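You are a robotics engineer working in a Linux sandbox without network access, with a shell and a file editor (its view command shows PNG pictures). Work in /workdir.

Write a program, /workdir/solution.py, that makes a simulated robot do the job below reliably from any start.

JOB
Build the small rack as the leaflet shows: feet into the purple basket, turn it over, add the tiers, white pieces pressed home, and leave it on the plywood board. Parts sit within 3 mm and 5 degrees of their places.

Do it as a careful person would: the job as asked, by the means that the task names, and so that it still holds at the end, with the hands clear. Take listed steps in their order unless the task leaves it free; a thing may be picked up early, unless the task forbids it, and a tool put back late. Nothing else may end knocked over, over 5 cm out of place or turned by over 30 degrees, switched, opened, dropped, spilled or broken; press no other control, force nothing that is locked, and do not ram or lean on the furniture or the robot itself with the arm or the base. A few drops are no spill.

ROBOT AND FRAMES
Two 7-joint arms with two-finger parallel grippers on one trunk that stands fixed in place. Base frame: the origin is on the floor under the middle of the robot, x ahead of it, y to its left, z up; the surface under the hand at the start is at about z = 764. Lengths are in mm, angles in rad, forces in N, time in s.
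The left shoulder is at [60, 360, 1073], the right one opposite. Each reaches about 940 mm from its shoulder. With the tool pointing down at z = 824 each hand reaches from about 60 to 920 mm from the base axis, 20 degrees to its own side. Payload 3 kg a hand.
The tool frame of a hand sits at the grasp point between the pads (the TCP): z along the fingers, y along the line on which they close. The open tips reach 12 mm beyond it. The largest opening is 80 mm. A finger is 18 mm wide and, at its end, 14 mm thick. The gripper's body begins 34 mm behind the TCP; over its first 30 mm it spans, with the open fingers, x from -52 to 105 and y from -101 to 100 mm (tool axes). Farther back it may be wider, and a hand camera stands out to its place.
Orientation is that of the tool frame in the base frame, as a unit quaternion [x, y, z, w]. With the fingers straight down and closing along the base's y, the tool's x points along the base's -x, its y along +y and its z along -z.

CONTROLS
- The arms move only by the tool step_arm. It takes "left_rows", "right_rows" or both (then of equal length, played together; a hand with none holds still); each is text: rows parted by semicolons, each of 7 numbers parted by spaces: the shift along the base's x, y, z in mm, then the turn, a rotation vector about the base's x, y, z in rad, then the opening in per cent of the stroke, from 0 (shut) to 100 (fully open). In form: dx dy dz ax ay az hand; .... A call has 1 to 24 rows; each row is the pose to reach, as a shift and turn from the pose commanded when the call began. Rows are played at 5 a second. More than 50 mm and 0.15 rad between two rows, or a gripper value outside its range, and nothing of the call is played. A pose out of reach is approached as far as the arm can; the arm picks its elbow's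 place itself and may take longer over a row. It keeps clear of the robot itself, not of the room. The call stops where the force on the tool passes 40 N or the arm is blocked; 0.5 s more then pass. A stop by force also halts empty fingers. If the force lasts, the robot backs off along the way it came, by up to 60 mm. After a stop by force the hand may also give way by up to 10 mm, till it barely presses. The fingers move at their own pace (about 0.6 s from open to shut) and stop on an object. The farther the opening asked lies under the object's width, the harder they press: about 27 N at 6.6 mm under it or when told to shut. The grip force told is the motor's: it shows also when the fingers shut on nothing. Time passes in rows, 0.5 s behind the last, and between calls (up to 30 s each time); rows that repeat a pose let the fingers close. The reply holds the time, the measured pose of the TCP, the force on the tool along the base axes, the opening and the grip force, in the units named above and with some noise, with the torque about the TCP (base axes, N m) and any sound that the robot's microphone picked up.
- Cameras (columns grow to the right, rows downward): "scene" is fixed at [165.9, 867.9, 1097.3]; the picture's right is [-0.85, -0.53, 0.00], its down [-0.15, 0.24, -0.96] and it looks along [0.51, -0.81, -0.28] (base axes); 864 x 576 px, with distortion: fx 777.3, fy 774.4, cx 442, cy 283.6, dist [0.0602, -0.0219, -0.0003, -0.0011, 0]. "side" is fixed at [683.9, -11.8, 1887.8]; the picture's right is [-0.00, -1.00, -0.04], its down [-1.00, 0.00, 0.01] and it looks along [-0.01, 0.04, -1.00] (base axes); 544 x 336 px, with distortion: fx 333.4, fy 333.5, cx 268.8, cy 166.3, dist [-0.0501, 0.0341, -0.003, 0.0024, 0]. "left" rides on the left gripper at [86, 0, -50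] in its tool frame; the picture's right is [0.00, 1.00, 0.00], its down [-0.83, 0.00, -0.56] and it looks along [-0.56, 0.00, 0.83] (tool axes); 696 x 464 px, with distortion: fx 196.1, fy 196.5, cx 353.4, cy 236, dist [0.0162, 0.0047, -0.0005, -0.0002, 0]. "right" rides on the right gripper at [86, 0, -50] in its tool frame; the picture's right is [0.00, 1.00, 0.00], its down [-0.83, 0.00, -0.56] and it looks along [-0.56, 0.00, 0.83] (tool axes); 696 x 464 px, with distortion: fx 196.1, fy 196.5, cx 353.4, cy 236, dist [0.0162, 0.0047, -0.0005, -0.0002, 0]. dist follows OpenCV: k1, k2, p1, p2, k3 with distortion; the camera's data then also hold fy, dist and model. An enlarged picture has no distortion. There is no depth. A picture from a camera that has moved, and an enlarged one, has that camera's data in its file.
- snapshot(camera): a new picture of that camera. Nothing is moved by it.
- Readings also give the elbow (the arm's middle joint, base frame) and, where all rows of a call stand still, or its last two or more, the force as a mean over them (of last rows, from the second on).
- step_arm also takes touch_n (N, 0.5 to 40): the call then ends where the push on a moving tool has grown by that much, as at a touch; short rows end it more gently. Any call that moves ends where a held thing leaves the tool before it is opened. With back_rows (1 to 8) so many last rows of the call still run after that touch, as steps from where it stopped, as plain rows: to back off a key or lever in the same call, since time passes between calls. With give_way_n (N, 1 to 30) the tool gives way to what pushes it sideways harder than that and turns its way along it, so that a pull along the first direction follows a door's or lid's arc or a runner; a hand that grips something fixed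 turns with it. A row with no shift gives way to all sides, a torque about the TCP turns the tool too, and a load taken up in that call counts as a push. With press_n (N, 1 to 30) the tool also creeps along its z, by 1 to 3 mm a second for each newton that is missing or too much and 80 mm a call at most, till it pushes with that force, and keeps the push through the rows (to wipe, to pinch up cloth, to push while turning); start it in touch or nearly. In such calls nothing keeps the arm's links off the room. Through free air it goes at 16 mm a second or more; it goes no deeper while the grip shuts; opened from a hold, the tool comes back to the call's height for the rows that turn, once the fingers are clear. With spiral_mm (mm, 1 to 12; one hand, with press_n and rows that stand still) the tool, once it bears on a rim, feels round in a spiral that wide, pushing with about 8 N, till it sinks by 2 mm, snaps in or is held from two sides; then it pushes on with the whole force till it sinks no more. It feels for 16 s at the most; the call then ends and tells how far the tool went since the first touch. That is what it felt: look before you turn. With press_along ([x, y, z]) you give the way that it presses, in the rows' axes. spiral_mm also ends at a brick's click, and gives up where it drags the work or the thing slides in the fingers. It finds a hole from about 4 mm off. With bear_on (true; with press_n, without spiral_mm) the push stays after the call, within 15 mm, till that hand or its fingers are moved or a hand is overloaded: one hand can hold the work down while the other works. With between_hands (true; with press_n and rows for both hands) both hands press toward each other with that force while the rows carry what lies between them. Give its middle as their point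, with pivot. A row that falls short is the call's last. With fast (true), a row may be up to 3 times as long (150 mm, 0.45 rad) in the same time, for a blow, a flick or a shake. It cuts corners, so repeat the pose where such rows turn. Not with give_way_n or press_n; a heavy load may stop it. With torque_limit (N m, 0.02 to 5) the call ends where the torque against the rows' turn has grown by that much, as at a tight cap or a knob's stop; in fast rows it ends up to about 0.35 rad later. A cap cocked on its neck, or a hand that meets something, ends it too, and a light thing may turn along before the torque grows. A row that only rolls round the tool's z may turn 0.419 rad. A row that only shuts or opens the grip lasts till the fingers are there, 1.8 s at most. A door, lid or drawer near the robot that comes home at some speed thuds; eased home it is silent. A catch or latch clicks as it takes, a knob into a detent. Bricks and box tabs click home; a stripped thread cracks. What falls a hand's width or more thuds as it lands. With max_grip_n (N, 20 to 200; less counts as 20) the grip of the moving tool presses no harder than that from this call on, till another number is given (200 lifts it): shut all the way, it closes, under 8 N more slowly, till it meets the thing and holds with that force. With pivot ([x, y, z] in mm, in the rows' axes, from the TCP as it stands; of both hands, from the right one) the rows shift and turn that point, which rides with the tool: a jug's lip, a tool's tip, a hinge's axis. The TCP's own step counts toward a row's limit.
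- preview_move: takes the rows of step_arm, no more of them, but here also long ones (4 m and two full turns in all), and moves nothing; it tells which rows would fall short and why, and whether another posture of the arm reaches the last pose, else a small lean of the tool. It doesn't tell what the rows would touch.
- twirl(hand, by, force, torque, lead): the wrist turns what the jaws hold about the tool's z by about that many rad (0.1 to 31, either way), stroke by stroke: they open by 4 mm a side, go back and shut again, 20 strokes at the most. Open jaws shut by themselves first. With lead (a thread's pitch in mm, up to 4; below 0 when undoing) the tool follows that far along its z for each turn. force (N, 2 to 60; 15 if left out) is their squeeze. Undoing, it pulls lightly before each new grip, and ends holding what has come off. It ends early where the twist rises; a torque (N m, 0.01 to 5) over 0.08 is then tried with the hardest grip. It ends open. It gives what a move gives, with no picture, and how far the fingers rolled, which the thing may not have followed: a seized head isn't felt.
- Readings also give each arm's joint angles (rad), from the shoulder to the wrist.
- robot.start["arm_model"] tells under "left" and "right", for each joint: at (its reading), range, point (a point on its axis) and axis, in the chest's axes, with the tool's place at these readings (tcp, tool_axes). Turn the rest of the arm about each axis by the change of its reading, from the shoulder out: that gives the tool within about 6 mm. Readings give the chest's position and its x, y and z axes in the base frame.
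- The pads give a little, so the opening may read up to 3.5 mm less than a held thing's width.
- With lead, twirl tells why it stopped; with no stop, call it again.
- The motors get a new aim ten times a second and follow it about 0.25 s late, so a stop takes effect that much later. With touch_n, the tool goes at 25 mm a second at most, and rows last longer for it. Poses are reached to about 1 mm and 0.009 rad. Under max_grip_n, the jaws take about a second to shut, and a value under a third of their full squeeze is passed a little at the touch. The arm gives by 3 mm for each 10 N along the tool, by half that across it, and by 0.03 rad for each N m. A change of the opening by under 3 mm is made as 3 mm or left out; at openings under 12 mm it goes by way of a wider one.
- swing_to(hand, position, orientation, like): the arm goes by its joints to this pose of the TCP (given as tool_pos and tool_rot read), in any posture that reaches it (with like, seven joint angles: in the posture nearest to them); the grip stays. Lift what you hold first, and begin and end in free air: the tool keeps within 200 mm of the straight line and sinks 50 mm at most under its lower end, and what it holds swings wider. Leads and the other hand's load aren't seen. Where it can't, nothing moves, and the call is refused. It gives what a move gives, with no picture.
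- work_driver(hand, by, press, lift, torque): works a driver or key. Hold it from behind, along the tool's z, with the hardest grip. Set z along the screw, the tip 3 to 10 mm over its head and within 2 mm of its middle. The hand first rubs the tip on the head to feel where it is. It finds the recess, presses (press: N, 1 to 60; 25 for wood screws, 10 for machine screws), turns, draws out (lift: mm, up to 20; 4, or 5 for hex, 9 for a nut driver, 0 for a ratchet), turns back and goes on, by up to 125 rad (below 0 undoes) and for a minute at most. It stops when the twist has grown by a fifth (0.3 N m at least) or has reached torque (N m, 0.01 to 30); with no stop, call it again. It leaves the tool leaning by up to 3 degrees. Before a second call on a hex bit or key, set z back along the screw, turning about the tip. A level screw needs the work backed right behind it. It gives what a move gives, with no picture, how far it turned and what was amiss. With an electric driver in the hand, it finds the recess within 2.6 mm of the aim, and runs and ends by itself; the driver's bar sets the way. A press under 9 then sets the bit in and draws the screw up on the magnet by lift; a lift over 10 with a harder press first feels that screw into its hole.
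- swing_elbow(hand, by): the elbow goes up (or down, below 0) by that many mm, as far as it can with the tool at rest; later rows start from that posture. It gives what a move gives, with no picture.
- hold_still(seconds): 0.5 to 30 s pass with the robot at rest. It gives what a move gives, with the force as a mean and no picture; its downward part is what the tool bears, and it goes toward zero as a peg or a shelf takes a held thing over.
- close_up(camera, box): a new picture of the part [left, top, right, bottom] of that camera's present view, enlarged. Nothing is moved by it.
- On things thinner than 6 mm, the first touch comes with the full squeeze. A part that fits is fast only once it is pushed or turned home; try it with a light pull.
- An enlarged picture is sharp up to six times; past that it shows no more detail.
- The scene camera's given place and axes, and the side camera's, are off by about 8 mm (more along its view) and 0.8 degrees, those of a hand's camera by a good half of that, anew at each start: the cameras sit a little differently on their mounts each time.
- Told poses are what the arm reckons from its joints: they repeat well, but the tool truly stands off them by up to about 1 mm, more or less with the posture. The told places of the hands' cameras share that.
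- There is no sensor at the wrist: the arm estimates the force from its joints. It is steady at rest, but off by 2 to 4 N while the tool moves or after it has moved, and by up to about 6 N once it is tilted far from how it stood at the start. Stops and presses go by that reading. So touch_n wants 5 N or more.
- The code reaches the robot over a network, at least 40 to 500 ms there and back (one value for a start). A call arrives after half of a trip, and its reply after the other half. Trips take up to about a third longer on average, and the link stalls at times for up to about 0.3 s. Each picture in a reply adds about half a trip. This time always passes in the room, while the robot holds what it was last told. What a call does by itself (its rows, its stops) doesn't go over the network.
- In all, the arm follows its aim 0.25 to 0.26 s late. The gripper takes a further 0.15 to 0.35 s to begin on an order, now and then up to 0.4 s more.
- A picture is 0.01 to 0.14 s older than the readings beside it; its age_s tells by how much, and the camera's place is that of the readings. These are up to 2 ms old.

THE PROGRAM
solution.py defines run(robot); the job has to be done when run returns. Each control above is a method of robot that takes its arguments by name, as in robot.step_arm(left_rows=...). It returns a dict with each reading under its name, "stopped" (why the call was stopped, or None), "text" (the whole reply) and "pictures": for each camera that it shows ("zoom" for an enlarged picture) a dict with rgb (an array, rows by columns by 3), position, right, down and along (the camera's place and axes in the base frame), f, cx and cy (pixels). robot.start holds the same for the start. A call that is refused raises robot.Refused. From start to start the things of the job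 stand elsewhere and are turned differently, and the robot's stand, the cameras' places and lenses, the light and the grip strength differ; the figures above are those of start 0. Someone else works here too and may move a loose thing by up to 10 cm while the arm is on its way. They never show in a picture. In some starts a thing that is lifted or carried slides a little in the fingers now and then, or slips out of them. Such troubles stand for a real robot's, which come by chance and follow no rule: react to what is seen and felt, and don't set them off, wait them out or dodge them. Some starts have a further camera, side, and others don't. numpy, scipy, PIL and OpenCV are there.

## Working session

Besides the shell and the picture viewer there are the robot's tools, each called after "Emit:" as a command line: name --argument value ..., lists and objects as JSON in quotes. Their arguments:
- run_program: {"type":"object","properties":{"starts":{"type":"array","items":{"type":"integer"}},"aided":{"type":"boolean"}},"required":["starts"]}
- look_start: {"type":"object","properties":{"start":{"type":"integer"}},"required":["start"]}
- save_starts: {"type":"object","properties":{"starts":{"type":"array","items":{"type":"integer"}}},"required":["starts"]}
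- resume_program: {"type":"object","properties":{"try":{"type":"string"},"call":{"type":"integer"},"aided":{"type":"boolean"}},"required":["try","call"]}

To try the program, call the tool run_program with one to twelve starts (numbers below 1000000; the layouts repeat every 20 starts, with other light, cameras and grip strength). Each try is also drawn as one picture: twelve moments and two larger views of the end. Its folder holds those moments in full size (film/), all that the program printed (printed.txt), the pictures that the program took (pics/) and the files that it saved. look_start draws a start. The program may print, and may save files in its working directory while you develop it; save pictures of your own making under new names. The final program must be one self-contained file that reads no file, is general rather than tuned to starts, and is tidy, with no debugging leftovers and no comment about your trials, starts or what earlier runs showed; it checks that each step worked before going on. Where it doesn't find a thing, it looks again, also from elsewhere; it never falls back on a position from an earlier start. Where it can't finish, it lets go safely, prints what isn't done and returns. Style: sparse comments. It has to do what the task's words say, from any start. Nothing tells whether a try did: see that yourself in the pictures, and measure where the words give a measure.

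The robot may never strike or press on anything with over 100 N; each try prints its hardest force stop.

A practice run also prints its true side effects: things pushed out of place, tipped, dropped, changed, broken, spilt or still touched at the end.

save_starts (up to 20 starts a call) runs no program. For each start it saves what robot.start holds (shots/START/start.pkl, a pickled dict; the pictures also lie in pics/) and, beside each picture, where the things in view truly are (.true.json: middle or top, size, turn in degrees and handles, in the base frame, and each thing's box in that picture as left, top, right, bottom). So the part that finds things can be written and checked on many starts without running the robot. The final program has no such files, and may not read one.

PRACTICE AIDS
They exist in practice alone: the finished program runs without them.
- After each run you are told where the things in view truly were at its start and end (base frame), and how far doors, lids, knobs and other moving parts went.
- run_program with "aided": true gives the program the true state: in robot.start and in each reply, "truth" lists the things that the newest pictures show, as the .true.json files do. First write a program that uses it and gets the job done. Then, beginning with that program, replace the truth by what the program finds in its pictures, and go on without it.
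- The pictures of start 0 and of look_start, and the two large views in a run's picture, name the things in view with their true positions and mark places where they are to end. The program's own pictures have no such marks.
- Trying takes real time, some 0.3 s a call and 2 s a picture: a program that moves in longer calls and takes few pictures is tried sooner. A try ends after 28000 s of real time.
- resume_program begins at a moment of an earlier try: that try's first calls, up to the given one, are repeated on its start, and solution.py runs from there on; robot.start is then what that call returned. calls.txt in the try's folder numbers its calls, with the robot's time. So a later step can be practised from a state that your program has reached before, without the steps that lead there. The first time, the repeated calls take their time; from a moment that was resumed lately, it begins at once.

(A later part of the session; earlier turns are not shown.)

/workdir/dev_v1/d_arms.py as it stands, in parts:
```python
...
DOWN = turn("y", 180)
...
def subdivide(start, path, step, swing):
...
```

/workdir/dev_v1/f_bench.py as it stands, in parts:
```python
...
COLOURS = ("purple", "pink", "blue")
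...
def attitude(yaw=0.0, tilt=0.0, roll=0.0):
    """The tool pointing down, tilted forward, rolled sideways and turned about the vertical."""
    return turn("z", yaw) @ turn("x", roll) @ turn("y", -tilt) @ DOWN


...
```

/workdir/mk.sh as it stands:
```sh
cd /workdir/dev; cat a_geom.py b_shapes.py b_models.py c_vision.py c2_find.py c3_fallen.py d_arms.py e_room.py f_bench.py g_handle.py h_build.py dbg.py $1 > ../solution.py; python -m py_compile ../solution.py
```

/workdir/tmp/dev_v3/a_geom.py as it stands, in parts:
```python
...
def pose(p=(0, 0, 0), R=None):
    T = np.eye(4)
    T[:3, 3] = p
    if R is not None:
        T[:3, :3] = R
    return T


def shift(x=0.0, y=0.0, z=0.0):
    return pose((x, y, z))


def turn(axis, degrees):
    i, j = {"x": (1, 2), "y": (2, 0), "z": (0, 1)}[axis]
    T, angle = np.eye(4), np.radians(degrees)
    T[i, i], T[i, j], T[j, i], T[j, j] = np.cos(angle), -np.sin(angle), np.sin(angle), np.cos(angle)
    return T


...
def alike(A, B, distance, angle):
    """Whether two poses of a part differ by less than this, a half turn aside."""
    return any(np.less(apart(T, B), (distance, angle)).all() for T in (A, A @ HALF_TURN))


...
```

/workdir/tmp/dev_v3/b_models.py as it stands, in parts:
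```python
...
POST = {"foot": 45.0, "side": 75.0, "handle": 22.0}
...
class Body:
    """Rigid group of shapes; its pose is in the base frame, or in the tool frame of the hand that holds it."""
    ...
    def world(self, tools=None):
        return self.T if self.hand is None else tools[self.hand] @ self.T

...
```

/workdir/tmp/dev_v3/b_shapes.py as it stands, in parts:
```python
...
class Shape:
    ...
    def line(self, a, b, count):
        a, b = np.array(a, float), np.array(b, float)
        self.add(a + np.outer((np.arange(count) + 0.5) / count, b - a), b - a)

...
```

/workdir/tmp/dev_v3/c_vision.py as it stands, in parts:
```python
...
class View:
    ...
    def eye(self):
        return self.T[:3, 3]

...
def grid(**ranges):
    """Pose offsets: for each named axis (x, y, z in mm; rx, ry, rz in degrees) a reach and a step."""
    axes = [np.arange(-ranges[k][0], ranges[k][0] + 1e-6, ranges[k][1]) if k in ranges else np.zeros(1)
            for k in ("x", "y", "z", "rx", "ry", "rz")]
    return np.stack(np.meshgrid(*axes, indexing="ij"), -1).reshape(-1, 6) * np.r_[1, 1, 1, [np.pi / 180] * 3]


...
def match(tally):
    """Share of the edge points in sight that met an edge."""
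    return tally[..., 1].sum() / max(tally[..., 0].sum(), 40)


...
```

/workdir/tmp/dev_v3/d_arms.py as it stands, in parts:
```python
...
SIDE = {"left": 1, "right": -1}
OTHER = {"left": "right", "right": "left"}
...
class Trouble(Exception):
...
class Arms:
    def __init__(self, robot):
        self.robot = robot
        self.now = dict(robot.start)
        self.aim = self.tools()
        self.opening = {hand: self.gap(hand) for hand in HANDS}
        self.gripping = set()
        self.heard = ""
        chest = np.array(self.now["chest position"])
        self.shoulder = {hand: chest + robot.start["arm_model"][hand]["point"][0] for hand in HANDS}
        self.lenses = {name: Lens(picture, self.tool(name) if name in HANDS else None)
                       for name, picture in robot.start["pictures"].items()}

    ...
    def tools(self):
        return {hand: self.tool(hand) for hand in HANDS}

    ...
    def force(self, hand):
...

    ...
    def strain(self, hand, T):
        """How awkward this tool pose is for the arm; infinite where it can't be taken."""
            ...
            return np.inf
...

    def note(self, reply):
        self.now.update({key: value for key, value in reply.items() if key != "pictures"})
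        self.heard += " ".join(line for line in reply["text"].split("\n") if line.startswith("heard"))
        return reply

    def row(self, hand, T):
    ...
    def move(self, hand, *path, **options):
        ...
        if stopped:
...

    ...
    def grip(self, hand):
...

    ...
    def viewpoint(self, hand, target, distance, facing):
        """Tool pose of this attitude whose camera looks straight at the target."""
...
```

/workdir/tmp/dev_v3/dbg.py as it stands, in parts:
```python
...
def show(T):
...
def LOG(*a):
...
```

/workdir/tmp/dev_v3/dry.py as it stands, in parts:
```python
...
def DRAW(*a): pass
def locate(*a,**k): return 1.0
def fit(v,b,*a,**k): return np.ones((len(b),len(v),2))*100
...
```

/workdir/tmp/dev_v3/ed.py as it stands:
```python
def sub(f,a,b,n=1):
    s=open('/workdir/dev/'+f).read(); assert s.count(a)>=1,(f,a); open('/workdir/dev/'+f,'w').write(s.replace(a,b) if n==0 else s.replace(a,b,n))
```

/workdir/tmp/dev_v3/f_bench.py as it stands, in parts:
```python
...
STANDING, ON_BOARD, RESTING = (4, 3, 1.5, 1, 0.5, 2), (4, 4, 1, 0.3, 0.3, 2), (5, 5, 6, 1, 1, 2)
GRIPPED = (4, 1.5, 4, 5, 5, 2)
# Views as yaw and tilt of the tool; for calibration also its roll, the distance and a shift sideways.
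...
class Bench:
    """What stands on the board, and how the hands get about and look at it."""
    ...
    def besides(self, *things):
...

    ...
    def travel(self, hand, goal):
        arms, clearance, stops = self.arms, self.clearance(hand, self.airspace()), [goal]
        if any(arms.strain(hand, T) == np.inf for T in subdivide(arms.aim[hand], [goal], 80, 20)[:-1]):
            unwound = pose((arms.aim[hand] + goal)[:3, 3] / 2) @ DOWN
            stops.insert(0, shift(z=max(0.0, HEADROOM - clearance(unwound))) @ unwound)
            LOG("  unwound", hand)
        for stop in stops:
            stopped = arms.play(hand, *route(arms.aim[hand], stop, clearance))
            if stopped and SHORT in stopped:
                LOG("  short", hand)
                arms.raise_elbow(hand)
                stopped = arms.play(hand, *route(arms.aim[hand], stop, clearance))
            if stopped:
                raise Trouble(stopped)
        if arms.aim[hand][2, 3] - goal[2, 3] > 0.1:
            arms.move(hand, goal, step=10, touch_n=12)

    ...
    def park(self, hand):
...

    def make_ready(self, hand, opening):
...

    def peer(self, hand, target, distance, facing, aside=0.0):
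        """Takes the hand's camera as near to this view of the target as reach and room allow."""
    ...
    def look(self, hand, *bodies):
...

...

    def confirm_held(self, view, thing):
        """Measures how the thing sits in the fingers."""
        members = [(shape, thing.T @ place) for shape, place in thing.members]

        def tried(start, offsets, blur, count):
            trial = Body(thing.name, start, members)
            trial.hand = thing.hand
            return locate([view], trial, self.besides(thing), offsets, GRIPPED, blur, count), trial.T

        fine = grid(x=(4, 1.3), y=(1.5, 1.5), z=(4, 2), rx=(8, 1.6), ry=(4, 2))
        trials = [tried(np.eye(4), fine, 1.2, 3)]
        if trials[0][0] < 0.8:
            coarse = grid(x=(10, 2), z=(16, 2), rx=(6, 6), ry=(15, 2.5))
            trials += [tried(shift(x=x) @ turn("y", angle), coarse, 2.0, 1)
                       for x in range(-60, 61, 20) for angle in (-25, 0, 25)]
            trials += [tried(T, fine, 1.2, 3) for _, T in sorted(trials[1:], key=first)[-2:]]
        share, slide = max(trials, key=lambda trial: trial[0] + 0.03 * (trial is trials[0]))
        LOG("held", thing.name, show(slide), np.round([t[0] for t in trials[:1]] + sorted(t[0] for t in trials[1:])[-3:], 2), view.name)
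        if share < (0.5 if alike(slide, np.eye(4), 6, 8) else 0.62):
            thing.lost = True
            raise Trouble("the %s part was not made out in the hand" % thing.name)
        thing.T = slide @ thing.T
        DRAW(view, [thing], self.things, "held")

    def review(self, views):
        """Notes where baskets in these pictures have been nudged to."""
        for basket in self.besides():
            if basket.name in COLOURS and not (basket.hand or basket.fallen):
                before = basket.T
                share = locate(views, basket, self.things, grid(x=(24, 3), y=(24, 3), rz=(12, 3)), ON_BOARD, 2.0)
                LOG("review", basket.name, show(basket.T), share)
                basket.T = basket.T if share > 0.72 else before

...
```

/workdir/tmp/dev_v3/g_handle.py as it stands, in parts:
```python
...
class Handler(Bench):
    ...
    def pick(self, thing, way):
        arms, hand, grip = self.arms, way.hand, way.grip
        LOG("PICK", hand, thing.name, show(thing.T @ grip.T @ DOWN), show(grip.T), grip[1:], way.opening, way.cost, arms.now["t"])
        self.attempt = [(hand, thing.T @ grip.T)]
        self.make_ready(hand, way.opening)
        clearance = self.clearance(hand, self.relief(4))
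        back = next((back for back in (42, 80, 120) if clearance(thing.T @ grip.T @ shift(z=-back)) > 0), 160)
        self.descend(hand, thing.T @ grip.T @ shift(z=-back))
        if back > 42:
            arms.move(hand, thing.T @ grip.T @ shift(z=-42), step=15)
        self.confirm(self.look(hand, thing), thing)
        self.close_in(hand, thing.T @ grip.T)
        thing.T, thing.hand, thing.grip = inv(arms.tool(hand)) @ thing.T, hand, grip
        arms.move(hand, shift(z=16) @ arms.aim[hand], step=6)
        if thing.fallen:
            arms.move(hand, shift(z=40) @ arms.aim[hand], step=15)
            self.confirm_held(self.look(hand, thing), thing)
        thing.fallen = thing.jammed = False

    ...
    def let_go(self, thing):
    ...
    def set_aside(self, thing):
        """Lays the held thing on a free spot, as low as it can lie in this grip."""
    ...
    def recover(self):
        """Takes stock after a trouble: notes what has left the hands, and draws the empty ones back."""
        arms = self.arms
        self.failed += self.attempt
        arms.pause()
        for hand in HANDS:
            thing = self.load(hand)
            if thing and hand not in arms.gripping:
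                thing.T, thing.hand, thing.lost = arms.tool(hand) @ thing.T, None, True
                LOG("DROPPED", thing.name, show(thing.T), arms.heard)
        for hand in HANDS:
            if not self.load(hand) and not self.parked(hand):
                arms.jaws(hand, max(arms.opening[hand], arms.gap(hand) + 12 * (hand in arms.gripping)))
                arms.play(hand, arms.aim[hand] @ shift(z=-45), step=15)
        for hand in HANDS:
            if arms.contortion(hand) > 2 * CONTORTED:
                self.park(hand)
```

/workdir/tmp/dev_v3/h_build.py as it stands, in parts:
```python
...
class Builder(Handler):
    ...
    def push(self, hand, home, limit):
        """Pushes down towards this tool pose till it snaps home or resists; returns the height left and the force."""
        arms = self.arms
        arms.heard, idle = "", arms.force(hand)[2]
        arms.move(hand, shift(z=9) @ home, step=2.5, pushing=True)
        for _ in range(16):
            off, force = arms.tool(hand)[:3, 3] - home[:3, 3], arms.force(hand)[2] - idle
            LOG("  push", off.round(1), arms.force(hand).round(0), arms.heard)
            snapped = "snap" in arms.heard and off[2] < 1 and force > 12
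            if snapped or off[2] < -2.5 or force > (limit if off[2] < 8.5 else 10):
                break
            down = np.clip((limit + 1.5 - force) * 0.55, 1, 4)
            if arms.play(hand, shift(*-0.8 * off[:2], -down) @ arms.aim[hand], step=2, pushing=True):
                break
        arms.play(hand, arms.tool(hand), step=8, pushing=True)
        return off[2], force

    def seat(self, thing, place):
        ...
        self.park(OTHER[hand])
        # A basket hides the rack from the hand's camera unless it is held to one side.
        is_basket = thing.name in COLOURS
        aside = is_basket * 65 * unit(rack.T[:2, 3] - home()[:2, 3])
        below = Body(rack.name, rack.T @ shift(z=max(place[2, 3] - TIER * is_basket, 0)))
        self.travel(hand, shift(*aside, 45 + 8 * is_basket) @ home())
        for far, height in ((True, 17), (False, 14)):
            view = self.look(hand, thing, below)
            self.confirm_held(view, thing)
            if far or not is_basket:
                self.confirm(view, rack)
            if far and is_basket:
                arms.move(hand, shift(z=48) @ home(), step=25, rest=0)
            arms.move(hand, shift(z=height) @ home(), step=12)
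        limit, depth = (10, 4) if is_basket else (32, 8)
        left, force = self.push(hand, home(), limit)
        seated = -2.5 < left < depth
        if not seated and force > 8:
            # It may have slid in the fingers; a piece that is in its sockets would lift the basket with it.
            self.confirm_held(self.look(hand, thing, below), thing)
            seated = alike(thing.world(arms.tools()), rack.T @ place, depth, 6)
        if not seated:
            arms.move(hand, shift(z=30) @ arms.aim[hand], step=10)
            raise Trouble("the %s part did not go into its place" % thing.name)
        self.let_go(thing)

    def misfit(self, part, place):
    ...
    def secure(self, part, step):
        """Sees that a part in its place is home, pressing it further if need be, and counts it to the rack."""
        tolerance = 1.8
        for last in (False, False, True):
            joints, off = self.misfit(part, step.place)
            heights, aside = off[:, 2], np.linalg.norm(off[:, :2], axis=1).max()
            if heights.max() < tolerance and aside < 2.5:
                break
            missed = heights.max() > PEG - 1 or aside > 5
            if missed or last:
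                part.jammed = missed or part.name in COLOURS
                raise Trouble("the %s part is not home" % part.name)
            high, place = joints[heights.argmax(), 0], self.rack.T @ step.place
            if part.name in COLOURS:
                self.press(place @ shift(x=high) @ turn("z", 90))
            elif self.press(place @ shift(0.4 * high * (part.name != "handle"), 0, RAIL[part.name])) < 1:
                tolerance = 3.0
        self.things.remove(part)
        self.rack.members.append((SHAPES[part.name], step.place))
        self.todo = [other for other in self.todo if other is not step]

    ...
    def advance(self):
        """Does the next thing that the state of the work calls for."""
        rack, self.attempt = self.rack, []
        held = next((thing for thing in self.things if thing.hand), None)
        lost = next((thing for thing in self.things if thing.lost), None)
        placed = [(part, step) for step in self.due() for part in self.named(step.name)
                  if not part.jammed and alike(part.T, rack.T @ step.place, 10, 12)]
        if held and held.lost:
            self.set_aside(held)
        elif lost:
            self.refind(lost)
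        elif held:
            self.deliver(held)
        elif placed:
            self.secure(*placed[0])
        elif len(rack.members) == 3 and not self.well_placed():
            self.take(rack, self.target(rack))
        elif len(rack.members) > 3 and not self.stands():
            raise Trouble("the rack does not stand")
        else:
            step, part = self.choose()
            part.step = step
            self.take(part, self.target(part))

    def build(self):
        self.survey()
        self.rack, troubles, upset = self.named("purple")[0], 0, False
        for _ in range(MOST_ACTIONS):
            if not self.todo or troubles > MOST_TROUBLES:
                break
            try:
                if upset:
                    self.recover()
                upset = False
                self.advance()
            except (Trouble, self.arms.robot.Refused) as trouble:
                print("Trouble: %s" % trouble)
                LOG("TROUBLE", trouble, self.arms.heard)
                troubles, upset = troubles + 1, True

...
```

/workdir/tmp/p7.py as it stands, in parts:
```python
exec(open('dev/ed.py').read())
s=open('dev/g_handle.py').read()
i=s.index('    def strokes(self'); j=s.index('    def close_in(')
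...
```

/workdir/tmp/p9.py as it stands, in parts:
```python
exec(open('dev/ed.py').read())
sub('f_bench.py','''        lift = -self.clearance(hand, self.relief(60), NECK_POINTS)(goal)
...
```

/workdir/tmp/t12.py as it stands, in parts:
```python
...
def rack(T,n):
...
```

```bash
cd /workdir; cat > tmp/e1.py <<'E'
exec(open('dev/ed.py').read())
s=open('dev/f_bench.py').read()
a=s.index('    def confirm_held(self, view, thing):'); b=s.index('    def review(self, views):')
s=s[:a]+'''    def fit_held(self, view, thing, start, offsets, spread=GRIPPED, blur=1.2, count=3):
        trial = Body(thing.name, start, [(shape, thing.T @ place) for shape, place in thing.members])
        trial.hand = thing.hand
        return locate([view], trial, self.besides(thing), offsets, spread, blur, count), trial.T

    def find_slide(self, view, thing, *hints):
        """The match of a held thing, and how it has moved in the fingers."""
        fine = grid(x=(4, 1.3), y=(1.5, 1.5), z=(4, 2), rx=(8, 1.6), ry=(4, 2))
        trials = [self.fit_held(view, thing, T, fine) for T in (np.eye(4), *hints)]
        if max(trials, key=first)[0] < 0.8:
            coarse = grid(x=(10, 2), z=(16, 2), rx=(6, 6), ry=(15, 2.5))
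            rough = [self.fit_held(view, thing, shift(x=x) @ turn("y", angle), coarse, GRIPPED, 2.0, 1)
                     for x in range(-60, 61, 20) for angle in (-25, 0, 25)]
            trials += [self.fit_held(view, thing, T, fine) for _, T in sorted(rough, key=first)[-2:]]
        LOG("held", thing.name, show(max(trials, key=lambda trial: trial[0] + 0.03 * (trial is trials[0]))[1]), np.round([t[0] for t in trials], 2), view.name)
        return max(trials, key=lambda trial: trial[0] + 0.03 * (trial is trials[0]))

    def side_view(self, thing):
        """A picture of a held thing by the other hand's camera."""
        arms, hand, middle = self.arms, OTHER[thing.hand], thing.middle(self.arms.tools())
        facings = [attitude(-SIDE[hand] * yaw, tilt) for yaw in (80, 65, 50) for tilt in (35, 25)]
        facing = next((T for T in facings if arms.strain(hand, arms.viewpoint(hand, middle, 340, T)) < 60), facings[-1])
        self.peer(hand, middle, 340, facing)
        view = self.look(hand, thing)
        self.park(hand)
        return view

    def confirm_held(self, view, thing, closely=False):
        """Measures how the thing sits in the fingers.

        A hand's own camera sees its load edge-on, so where it matters a doubt is settled from the side."""
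        share, slide = self.find_slide(view, thing)
        if closely and (share < 0.65 or not alike(slide, np.eye(4), 2.5, 2.5)):
            other, seen = self.find_slide(self.side_view(thing), thing, slide)
            if other > 0.62:
                share, slide = other, self.fit_held(view, thing, seen, grid(x=(2, 1), y=(1.5, 1.5)), EDGE_ON)[1]
                LOG("  witnessed", show(slide), match(fit([view], [Body(thing.name, view.tools[thing.hand] @ slide @ thing.T, thing.members)], [(0.01,) * 6], [], widths=(1,))))
        if share < (0.5 if alike(slide, np.eye(4), 6, 8) else 0.62):
            thing.lost = True
            raise Trouble("the %s part was not made out in the hand" % thing.name)
        thing.T = slide @ thing.T
        DRAW(view, [thing], self.things, "held")

'''+s[b:]
open('dev/f_bench.py','w').write(s)
sub('dev/f_bench.py','GRIPPED = (4, 1.5, 4, 5, 5, 2)','GRIPPED, EDGE_ON = (4, 1.5, 4, 5, 5, 2), (2, 1.5, 0.03, 0.5, 0.03, 2)')
sub('dev/f_bench.py','''        if any(arms.strain(hand, T) == np.inf for T in subdivide(arms.aim[hand], [goal], 80, 20)[:-1]):
            unwound = pose((arms.aim[hand] + goal)[:3, 3] / 2) @ DOWN
''','''        if not arms.passable(hand, goal):
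            middles = [pose((arms.aim[hand] + goal)[:3, 3] / 2) @ attitude(yaw) for yaw in (0, -60, 60)]
            unwound = next((T for T in middles if arms.passable(hand, T, goal)), middles[0])
''')
sub('dev/d_arms.py','''    def note(self, reply):''','''    def passable(self, hand, *path):
        return all(self.strain(hand, T) < np.inf for T in subdivide(self.aim[hand], list(path), 80, 20)[:-1])

    def note(self, reply):''')
sub('dev/d_arms.py','''        self.heard = ""
''','''        self.snaps = 0
''')
sub('dev/d_arms.py','''        self.heard += " ".join(line for line in reply["text"].split("\\n") if line.startswith("heard"))
''','''        self.snaps += any(line.startswith("heard") and "snap" in line for line in reply["text"].split("\\n"))
''')
sub('dev/g_handle.py','''show(thing.T), arms.heard)''','''show(thing.T))''')
sub('dev/g_handle.py','''        self.attempt = [(hand, thing.T @ grip.T)]
        self.make_ready(hand, way.opening)''','''        self.attempt, arms.snaps = [(hand, thing.T @ grip.T)], 0
        self.make_ready(hand, way.opening)''')
h='dev/h_build.py'
sub(h,'''        arms.heard, idle = "", arms.force(hand)[2]''','''        snaps, idle = arms.snaps, arms.force(hand)[2]''')
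sub(h,'''arms.force(hand).round(0), arms.heard)''','''arms.force(hand).round(0), arms.snaps)''')
sub(h,'''snapped = "snap" in arms.heard and''','''snapped = arms.snaps > snaps and''')
sub(h,'''            self.confirm_held(view, thing)
            if far or''','''            self.confirm_held(view, thing, closely=True)
            if far or''')
sub(h,'''        seated = -2.5 < left < depth
        if not seated and force > 8:
            # It may have slid in the fingers; a piece that is in its sockets would lift the basket with it.
            self.confirm_held(self.look(hand, thing, below), thing)
            seated = alike(thing.world(arms.tools()), rack.T @ place, depth, 6)
        if not seated:
            arms.move(hand, shift(z=30) @ arms.aim[hand], step=10)
            raise Trouble("the %s part did not go into its place" % thing.name)
        self.let_go(thing)
''','''        seated = self.caught(thing) or -2.5 < left < depth
        if not seated and force > 8:
            self.confirm_held(self.look(hand, thing, below), thing, closely=True)
            seated = alike(thing.world(arms.tools()), rack.T @ place, depth, 6)
        if not seated:
            arms.move(hand, shift(z=30) @ arms.aim[hand], step=10)
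            raise Trouble("the %s part did not go into its place" % thing.name)
        self.leave_in_place(thing)

    def caught(self, part):
        """Whether a peg of the part taken last has snapped in; pulling at it would lift the basket."""
        return part.name in POST and self.arms.snaps > 0

    def leave_in_place(self, part):
        self.let_go(part)
        part.T, part.lost = self.rack.T @ part.step.place, False
''')
sub(h,'''                part.jammed = missed or part.name in COLOURS
''','''                part.jammed = part.name in COLOURS or (missed and not self.caught(part))
''')
sub(h,'''        if held and held.lost:
            self.set_aside(held)''','''        if held and self.caught(held):
            self.leave_in_place(held)
        elif held and held.lost:
            self.set_aside(held)''')
sub(h,'''LOG("TROUBLE", trouble, self.arms.heard)''','''LOG("TROUBLE", trouble)''')
E
python tmp/e1.py; grep -n "heard" dev/*.py | cut -c1-160; cat dev/resume.py; cat dev/dry.py; grep -h "heard" runs/01[4-9]*/log.txt runs/02*/log.txt | grep -o "heard[^']*" | sort | uniq -c
```

```text
dev/d_arms.py:24:        self.heard = ""
dev/d_arms.py:84:        self.heard += " ".join(line for line in reply["text"].split("\n") if line.startswith("heard"))
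dev/g_handle.py:288:                LOG("DROPPED", thing.name, show(thing.T), arms.heard)
dev/h_build.py:47:        arms.heard, idle = "", arms.force(hand)[2]
dev/h_build.py:51:            LOG("  push", off.round(1), arms.force(hand).round(0), arms.heard)
dev/h_build.py:52:            snapped = "snap" in arms.heard and off[2] < 1 and force > 12
dev/h_build.py:217:                LOG("TROUBLE", trouble, self.arms.heard)
# development only: restores the program's state from stored views
import glob
def run(robot):
    n,folder,last=RESUME
    now=robot.start; robot.start=pickle.load(open('/workdir/shots/%d/start.pkl'%n,'rb'))
    b=Builder(robot); STATE(b); a=b.arms
    a.note(robot.hold_still(seconds=0.5)); a.aim=a.tools(); a.opening={h:a.gap(h) for h in HANDS}
    files=[f for f in sorted(glob.glob('/workdir/runs/%s/v*.pkl'%folder)) if int(os.path.basename(f)[1:4])<=last]
    stands=None
    for f in files:
        d=pickle.load(open(f,'rb')); a.lenses[d['cam']].fix=d['fix']
        if stands is None and len(d['things'])>=10 and any(t[2] for t in d['things']): stands=prev
        prev=d['things'] if len(d['things'])==11 and not any(t[2] for t in d['things']) else None
    b.board=d['board']; b.level=b.board[2,3]
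    b.ground=Relief.ground(b.board,[Body(t[0],t[1]) for t in stands[3:]])
    for name,T,h,m,lost in d['things']:
        t=Body(name,T,[(SHAPES[k],p) for k,p in m]); t.lost=lost or name in LOST; b.things.append(t)
    b.rack=b.named('purple')[0]
    for k,p in [t for t in d['things'] if t[0]=='purple'][0][3][1:]:
        st=[s for s in b.todo if s.name==k and alike(s.place,p,1,1)][0]; b.todo=[s for s in b.todo if s is not st]
    LOG('resumed',[s.name for s in b.todo],[(t.name,t.lost) for t in b.things])
    Builder.survey=lambda s:None
    try: b.build()
    except (Trouble, robot.Refused) as trouble: print("Trouble: %s" % trouble)
    b.wind_up(); print(b.report())
# kinematic dry run: perception is replaced by the true layout
exec(open('/workdir/dev/load.py').read())
exec(open('/workdir/dev/mock.py').read().split("os.makedirs")[0])
os.makedirs('/workdir/tmp/mock',exist_ok=True); os.chdir('/workdir/tmp/mock')
def DRAW(*a): pass
def locate(*a,**k): return 1.0
def fit(v,b,*a,**k): return np.ones((len(b),len(v),2))*100
WORST=[0]; PICKS=[]
_play=Arms.play
def play(s,h,*p,**k):
    WORST[0]=max(WORST[0],max(s.stretch(h,T) for T in subdivide(s.aim[h],list(p),20,5)))
    s.robot.now[h+'_finger_gap']=max(5,s.opening[h])
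    return _play(s,h,*p,**k)
Arms.play=play
Arms.close_up=lambda s,c,p: type('V',(),dict(name=''))()
_pick=Builder.pick
def pick(s,t,w):
    PICKS.append('%s%s%+d/%d'%(w.hand[0].upper(),t.name[:2],t.T[1,3]-s.board[1,3],lean(t.T@w.grip.T@DOWN)))
    if t is not s.rack:
        d=cKDTree(s.rack.cloud()).query(s.arms.limb(w.hand,t.T@w.grip.T))[0].min()
        if d<130: PICKS[-1]+='(%d)'%d
    _pick(s,t,w)
Builder.pick=pick
_ho=Builder.hand_over
def ho(s,t,g,W):
    a=t.hand; b=OTHER[a]; V=W@t.T@g.T
    PICKS.append('<HO %s>'%(W[:3,3].round(),)); _ho(s,t,g,W)
Builder.hand_over=ho
def survey(s):
    s.board=shift(*BOARDS[n],772)@turn('z',90); s.things=true_bodies(n)
    s.ground=Relief.ground(s.board,s.things[3:])
Builder.survey=survey
def push(s,h,home,l):
    s.arms.play(h,home); return 0.0,0.0
Builder.push=push
if __name__=='__main__':
  for n in map(int,sys.argv[1:]):
    WORST[0]=0; PICKS.clear(); b=Builder(Robot(n)); t=time.time()
    b.build(); b.wind_up()
    print(n,BOARDS[n],b.report()[:17],'site',(b.rack.T[:2,3]-BOARDS[n]).round(),'worst %.0f'%WORST[0],' '.join(PICKS),'t%.0f'%(time.time()-t))
    326 heard: snap
      8 heard: snapheard: thud
     42 heard: snapheard: thudheard: thud, thud, thud
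      6 heard: thudTraceback (most recent call last):
  File "/workdir/tmp/e1.py", line 49, in <module>
    sub('dev/f_bench.py','GRIPPED = (4, 1.5, 4, 5, 5, 2)','GRIPPED, EDGE_ON = (4, 1.5, 4, 5, 5, 2), (2, 1.5, 0.03, 0.5, 0.03, 2)')
    ~~~^^^^^^^^^^^^^^^^^^^^^^^^^^^^^^^^^^^^^^^^^^^^^^^^^^^^^^^^^^^^^^^^^^^^^^^^^^^^^^^^^^^^^^^^^^^^^^^^^^^^^^^^^^^^^^^^^^^^^^^^^^^
  File "<string>", line 2, in sub
FileNotFoundError: [Errno 2] No such file or directory: '/workdir/dev/dev/f_bench.py'
```

```bash
cd /workdir; python - <<'E'
s=open('tmp/e1.py').read()
a=s.index("s=open('dev/f_bench.py').read()"); b=s.index("sub('dev/f_bench.py','GRIPPED")
s=s[:a]+s[b:]
s=s.replace("sub('dev/","sub('").replace("h='dev/h_build.py'","h='h_build.py'")
exec(s)
E
grep -n "heard\|snaps" dev/*.py | cut -c1-160; cat dev/mock.py | head -20; sh mk.sh; cat dev/load.py | head -12; (for n in 0 1 3 7 10 11 13 16; do python dev/dry.py $n & done; wait) 2>&1 | cut -c1-330
```

```text
dev/d_arms.py:24:        self.snaps = 0
dev/d_arms.py:87:        self.snaps += any(line.startswith("heard") and "snap" in line for line in reply["text"].split("\n"))
dev/d_arms.py:156:    def snapshot(self, camera):
dev/d_arms.py:157:        return self.view_of(camera, self.robot.snapshot(camera=camera)["pictures"][camera])
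dev/d_arms.py:165:            return self.snapshot(hand)
dev/f_bench.py:173:            views = {name: arms.snapshot(name) for name in views}
dev/f_bench.py:197:                basket.T = self.spot_basket([self.arms.snapshot(hand)], basket, basket.middle(), 150)[1]
dev/g_handle.py:185:        self.attempt, arms.snaps = [(hand, thing.T @ grip.T)], 0
dev/h_build.py:45:        """Pushes down towards this tool pose till it snaps home or resists; returns the height left and the force."""
dev/h_build.py:47:        snaps, idle = arms.snaps, arms.force(hand)[2]
dev/h_build.py:51:            LOG("  push", off.round(1), arms.force(hand).round(0), arms.snaps)
dev/h_build.py:52:            snapped = arms.snaps > snaps and off[2] < 1 and force > 12
dev/h_build.py:97:        return part.name in POST and self.arms.snaps > 0
dev/mock.py:16:    def snapshot(s,camera): return dict(s.rep(),pictures={camera:s.start['pictures'][camera]})
import pickle,sys,runpy,numpy as np,os
from scipy.spatial.transform import Rotation as Ro
class Robot:
    class Refused(Exception): pass
    def __init__(s,n):
        s.start=pickle.load(open('/workdir/shots/%d/start.pkl'%n,'rb')); s.now={k:v for k,v in s.start.items() if k!='pictures'}; s._n=0
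    def rep(s): s._n+=1; return dict(s.now,text='',stopped=None,pictures={})
    def step_arm(s,**k):
        for h in ('left','right'):
            if h+'_rows' in k:
                r=np.array([[float(x) for x in q.split()] for q in k[h+'_rows'].split(';')]); assert len(r)<=24
                s.now[h+'_tool_pos']=list(np.array(s.now[h+'_tool_pos'])+r[-1,:3]); s.now[h+'_tool_rot']=list((Ro.from_rotvec(r[-1,3:6])*Ro.from_quat(s.now[h+'_tool_rot'])).as_quat())
        return s.rep()
    def swing_elbow(s,**k): return s.rep()
    def hold_still(s,**k): return s.rep()
    def snapshot(s,camera): return dict(s.rep(),pictures={camera:s.start['pictures'][camera]})
    def close_up(s,camera,box): return dict(s.rep(),pictures={'zoom':s.start['pictures'][camera]})
os.makedirs('/workdir/tmp/mock',exist_ok=True); os.chdir('/workdir/tmp/mock')
runpy.run_path('/workdir/solution.py')['run'](Robot(int(sys.argv[1])))
import pickle,sys,json,glob,os
for f in ('a_geom','b_shapes','b_models','c_vision','c2_find','c3_fallen','d_arms','e_room','f_bench','g_handle','h_build','dbg'):
    exec(compile(open('/workdir/dev/%s.py'%f).read(),f+'.py','exec'))
Arms.view_of=_view_of
def loadview(path,lens=None):
    d=pickle.load(open(path,'rb'))
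    if lens is None:
        lens=Lens(d['picture']); lens.fix=d['fix']; lens.gains=d.get('gains',lens.gains)
    v=View(d['picture'],lens,d['tools'],d['gaps']); v.name=os.path.basename(path)[:-4]; v.cam=d['cam']; v.board=d.get('board'); v.truth=d.get('truth')
    v.things=[]
    for n,T,h,m,*lost in d.get('things',[]):
        col=iter(COLOURS if n=='purple' else [n])
10 (735, 210) The rack is built site [-75. -30.] worst 691 Lfo+175/0 Lfo-175/21 Lpu+0/0 <HO [734.  20. 971.]> Lsi+295/7 Rsi-355/14 Lpi+275/8 Lsi+355/14 Rsi-295/14 Lbl-275/8 Lha+235/7(95) Rha-235/28(112) t59
16 (735, 110) The rack is built site [-75. -10.] worst 685 Lfo+175/7 Rfo-175/21 Lpu+0/0 <HO [734.  20. 963.]> Lsi+355/7 Rsi-355/7 Lpi+275/8 Lsi+295/7 Rsi-295/7 Rbl-275/8 Lha+235/0(88) Rha-235/21(113) t60
3 (635, 160) The rack is built site [-75. -20.] worst 668 Lfo+175/0 Lfo-175/0 Lpu+0/0 <HO [637. -37. 965.]> Lsi+295/0 Rsi-355/0 Lpi+275/8 Lsi+355/0 Rsi-295/0 Lbl-275/8 Lha+235/0(92) Rha-235/14(115) t61
0 (685, 60) The rack is built site [-75. -10.] worst 660 Lfo+175/0 Rfo-175/0 Rpu+0/0 <HO [646. -50. 981.]> Lsi+295/0 Rsi-355/0 Lpi+275/8 Lsi+355/0 Rsi-295/0 Rbl-275/8 Lha+235/0(94) Rha-235/0(89) t61
13 (635, 110) The rack is built site [-75. -20.] worst 659 Lfo+175/0 Rfo-175/0 Lpu+0/0 <HO [596.  20. 956.]> Lsi+295/0 Rsi-355/0 Lpi+275/8 Lsi+355/0 Rsi-295/0 Rbl-275/8 Lha+235/0(101) Rha-235/21(116) t61
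1 (585, 110) The rack is built site [-75. -20.] worst 619 Lfo+175/0 Rfo-175/0 Lpu+0/0 <HO [546.  20. 956.]> Lsi+295/0 Rsi-295/0 Lpi+275/8 Lsi+355/0 Rsi-355/0 Rbl-275/8 Lha+235/0(101) Rha-235/14(112) t61
11 (585, 60) The rack is built site [-75. -10.] worst 567 Lfo+175/0 Rfo-175/0 Lpu+0/0 <HO [584. -30. 959.]> Lsi+295/0 Rsi-355/0 Lpi+275/8 Lsi+355/0 Rsi-295/0 Rbl-275/8 Rha-235/14(112) Lha+235/0(95) t61
7 (535, 260) The rack is built site [-75. -30.] worst 630 Lfo+175/0 Lfo-175/0 Lpu+0/0 <HO [534.  70. 971.]> Lsi+295/0 Lsi+355/0 Lpi+275/8 Lsi-295/0 Lsi-355/0 Lbl-275/8(116) Lha+235/0(89) Rha-235/0(107) t62
```

```bash
cd /workdir; cat > dev/x.py <<'E'
_ch=Bench.confirm_held
def ch(s,view,thing,closely=False):
    if closely and not getattr(thing,'wit',0):
        thing.wit=1
        v=s.side_view(thing); sh,sl=s.find_slide(v,thing); LOG('  FORCED',thing.name,show(sl),sh)
        t=Body(thing.name,sl@thing.T,thing.members); t.hand=thing.hand; DRAW(v,[t],s.besides(thing),'wit')
    _ch(s,view,thing,closely)
Bench.confirm_held=ch
E
sh mk.sh x.py
```

```text
(no output)
```

Emit:
run_program --starts '[40,51,53,50]' --aided true

```text
start 40: the program ran to its end; ended at 796 s after 417 calls; force stops 0; side effects: none; picture: runs/024_start40/film.png
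truly, at the start (base frame, mm): plywood board top [685.0, 60.0, 772.0], turned -90.0 degrees; purple basket middle [705.0, 60.0, 795.0], turned -90.0 degrees; small pink basket middle [597.0, 335.0, 795.0], turned -90.0 degrees; small blue basket middle [597.0, -215.0, 795.0], turned -90.0 degrees; small foot panel middle [765.0, 235.0, 801.0], turned -90.0 degrees; small foot panel middle [765.0, -115.0, 801.0], turned -90.0 degrees; small side panel middle [765.0, 355.0, 821.0], turned -90.0 degrees; small side panel middle [765.0, -235.0, 821.0], turned -90.0 degrees; small side panel middle [765.0, 415.0, 821.0], turned -90.0 degrees; small side panel middle [765.0, -295.0, 821.0], turned -90.0 degrees; arched handle middle [765.0, 295.0, 800.0], turned -90.0 degrees; arched handle middle [765.0, -175.0, 800.0], turned -90.0 degrees; rack parts board middle [685.0, 60.0, 774.0], turned -90.0 degrees; rack leaflet middle [993.0, 76.0, 897.0], turned -98.0 degrees
truly, at the end (base frame, mm): plywood board top [685.0, 60.0, 772.0], turned -90.0 degrees; purple basket middle [601.0, 50.0, 821.0], turned -90.0 degrees; small pink basket middle [601.0, 50.0, 923.0], turned -90.0 degrees; small blue basket middle [602.0, 50.0, 1025.0], turned -90.0 degrees; small foot panel middle [602.0, 135.0, 800.0], turned -90.0 degrees; small foot panel middle [600.0, -35.0, 800.0], turned -90.0 degrees; small side panel middle [602.0, 135.0, 881.0], turned -90.0 degrees; small side panel middle [601.0, -35.0, 983.0], turned -90.0 degrees; small side panel middle [602.0, 135.0, 983.0], turned -90.0 degrees; small side panel middle [601.0, -35.0, 881.0], turned -90.0 degrees; arched handle middle [602.0, 135.0, 1064.0], turned -90.0 degrees; arched handle middle [601.0, -35.0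, 1064.0], turned -90.0 degrees
truly, parts that move: right tool box catch turns from 0 (shut) to 100 (open) degrees: 0 at the start, 0 to 0 on the way, 0 at the end
Trouble: the right hand holds nothing
The rack is built and stands on the board.

start 51: the program ran to its end; ended at 701 s after 381 calls; force stops 0; side effects: none; picture: runs/024_start51/film.png
truly, at the start (base frame, mm): plywood board top [585.0, 60.0, 772.0], turned -90.0 degrees; purple basket middle [605.0, 60.0, 795.0], turned -90.0 degrees; small pink basket middle [497.0, 335.0, 795.0], turned -90.0 degrees; small blue basket middle [497.0, -215.0, 795.0], turned -90.0 degrees; small foot panel middle [665.0, 235.0, 801.0], turned -90.0 degrees; small foot panel middle [665.0, -115.0, 801.0], turned -90.0 degrees; small side panel middle [665.0, 355.0, 821.0], turned -90.0 degrees; small side panel middle [665.0, -235.0, 821.0], turned -90.0 degrees; small side panel middle [665.0, 415.0, 821.0], turned -90.0 degrees; small side panel middle [665.0, -295.0, 821.0], turned -90.0 degrees; arched handle middle [665.0, 295.0, 800.0], turned -90.0 degrees; arched handle middle [665.0, -175.0, 800.0], turned -90.0 degrees; rack parts board middle [585.0, 60.0, 774.0], turned -90.0 degrees
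truly, at the end (base frame, mm): plywood board top [585.0, 60.0, 772.0], turned -90.0 degrees; purple basket middle [516.0, 47.0, 821.0], turned -90.0 degrees; small pink basket middle [516.0, 47.0, 923.0], turned -90.0 degrees; small blue basket middle [516.0, 47.0, 1025.0], turned -90.0 degrees; small foot panel middle [515.0, 132.0, 800.0], turned -90.0 degrees; small foot panel middle [515.0, -38.0, 800.0], turned -90.0 degrees; small side panel middle [516.0, 132.0, 983.0], turned -90.0 degrees; small side panel middle [516.0, -38.0, 881.0], turned -90.0 degrees; small side panel middle [516.0, 132.0, 881.0], turned -90.0 degrees; small side panel middle [516.0, -38.0, 983.0], turned -90.0 degrees; arched handle middle [516.0, 132.0, 1065.0], turned -90.0 degrees; arched handle middle [517.0, -38.0, 1064.0], turned -90.0 degrees
truly, parts that move: right tool box catch turns from 0 (shut) to 100 (open) degrees: 0 at the start, 0 to 0 on the way, 0 at the end
The rack is built and stands on the board.

start 53: the program ran to its end; ended at 671 s after 381 calls; force stops 0; side effects: none; picture: runs/024_start53/film.png
truly, at the start (base frame, mm): plywood board top [635.0, 110.0, 772.0], turned -90.0 degrees; purple basket middle [655.0, 110.0, 795.0], turned -90.0 degrees; small pink basket middle [547.0, 385.0, 795.0], turned -90.0 degrees; small blue basket middle [547.0, -165.0, 795.0], turned -90.0 degrees; small foot panel middle [715.0, 285.0, 801.0], turned -90.0 degrees; small foot panel middle [715.0, -65.0, 801.0], turned -90.0 degrees; small side panel middle [715.0, 405.0, 821.0], turned -90.0 degrees; small side panel middle [715.0, -185.0, 821.0], turned -90.0 degrees; small side panel middle [715.0, 465.0, 821.0],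 turned -90.0 degrees; small side panel middle [715.0, -245.0, 821.0], turned -90.0 degrees; arched handle middle [715.0, 345.0, 800.0], turned -90.0 degrees; arched handle middle [715.0, -125.0, 800.0], turned -90.0 degrees; rack parts board middle [635.0, 110.0, 774.0], turned -90.0 degrees; right tool box catch middle [838.0, -577.0, 896.0], turned to 0.0 degrees (shut 0.0, open 100.0); rack leaflet middle [928.0, 64.0, 897.0], turned -90.0 degrees; rubber mallet middle [860.0, -400.0, 793.0], turned 6.0 degrees
truly, at the end (base frame, mm): plywood board top [635.0, 110.0, 772.0], turned -90.0 degrees; purple basket middle [553.0, 90.0, 821.0], turned -90.0 degrees; small pink basket middle [553.0, 90.0, 923.0], turned -90.0 degrees; small blue basket middle [554.0, 90.0, 1025.0], turned -91.0 degrees; small foot panel middle [553.0, 175.0, 800.0], turned -90.0 degrees; small foot panel middle [552.0, 5.0, 800.0], turned -90.0 degrees; small side panel middle [554.0, 175.0, 881.0], turned -90.0 degrees; small side panel middle [553.0, 5.0, 881.0], turned -90.0 degrees; small side panel middle [554.0, 175.0, 983.0], turned -90.0 degrees; small side panel middle [553.0, 5.0, 983.0], turned -90.0 degrees; arched handle middle [555.0, 175.0, 1064.0], turned -91.0 degrees; arched handle middle [553.0, 5.0, 1064.0], turned -91.0 degrees
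truly, parts that move: right tool box catch turns from 0 (shut) to 100 (open) degrees: 0 at the start, 0 to 0 on the way, 0 at the end
The rack is built and stands on the board.

start 50: the program ran to its end; ended at 774 s after 390 calls; force stops 0; side effects: mr basket2 is still touched; picture: runs/024_start50/film.png
truly, at the start (base frame, mm): plywood board top [735.0, 210.0, 772.0], turned -90.0 degrees; purple basket middle [755.0, 210.0, 795.0], turned -90.0 degrees; small pink basket middle [647.0, 485.0, 795.0], turned -90.0 degrees; small blue basket middle [647.0, -65.0, 795.0], turned -90.0 degrees; small foot panel middle [815.0, 385.0, 801.0], turned -90.0 degrees; small foot panel middle [815.0, 35.0, 801.0], turned -90.0 degrees; small side panel middle [815.0, 505.0, 821.0], turned -90.0 degrees; small side panel middle [815.0, -85.0, 821.0], turned -90.0 degrees; small side panel middle [815.0, 565.0, 821.0], turned -90.0 degrees; small side panel middle [815.0, -145.0, 821.0], turned -90.0 degrees; arched handle middle [815.0, 445.0, 800.0], turned -90.0 degrees; arched handle middle [815.0, -25.0, 800.0], turned -90.0 degrees; rack parts board middle [735.0, 210.0, 774.0], turned -90.0 degrees; rack leaflet middle [1037.0, 153.0, 897.0], turned -91.0 degrees
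truly, at the end (base frame, mm): plywood board top [735.0, 210.0, 772.0], turned -90.0 degrees; purple basket middle [691.0, 185.0, 821.0], turned -73.0 degrees; small pink basket middle [691.0, 186.0, 923.0], turned -73.0 degrees; small blue basket middle [723.0, 188.0, 1063.0], turned -90.0 degrees; small foot panel middle [716.0, 104.0, 800.0], turned -73.0 degrees; small foot panel middle [666.0, 266.0, 800.0], turned -73.0 degrees; small side panel middle [666.0, 267.0, 881.0], turned -73.0 degrees; small side panel middle [716.0, 106.0, 984.0], turned -73.0 degrees; small side panel middle [667.0, 267.0, 983.0], turned -73.0 degrees; small side panel middle [716.0, 104.0, 881.0], turned -73.0 degrees; arched handle middle [815.0, 445.0, 800.0], turned -90.0 degrees; arched handle middle [816.0, -25.0, 800.0], turned -90.0 degrees; rack parts board middle [735.0, 210.0, 774.0], turned -90.0 degrees; rack leaflet middle [1037.0, 153.0, 897.0], turned -91.0 degrees
truly, parts that move: right tool box catch turns from 0 (shut) to 100 (open) degrees: 0 at the start, 0 to 0 on the way, 0 at the end
Trouble: the right hand holds nothing
Trouble: the right hand holds nothing
Trouble: the side part is not where it was
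Trouble: the right hand holds nothing
Trouble: the blue part was not made out in the hand
Trouble: there is no place to put the blue part
Trouble: there is no place to put the blue part
Trouble: there is no place to put the blue part
Trouble: there is no place to put the blue part
Trouble: there is no place to put the blue part
Trouble: there is no place to put the blue part
Trouble: there is no place to put the blue part
Trouble: there is no place to put the blue part
Trouble: there is no place to put the blue part
Trouble: there is no place to put the blue part
Trouble: there is no place to put the blue part
Not done, still to be fitted: blue, handle, handle
```

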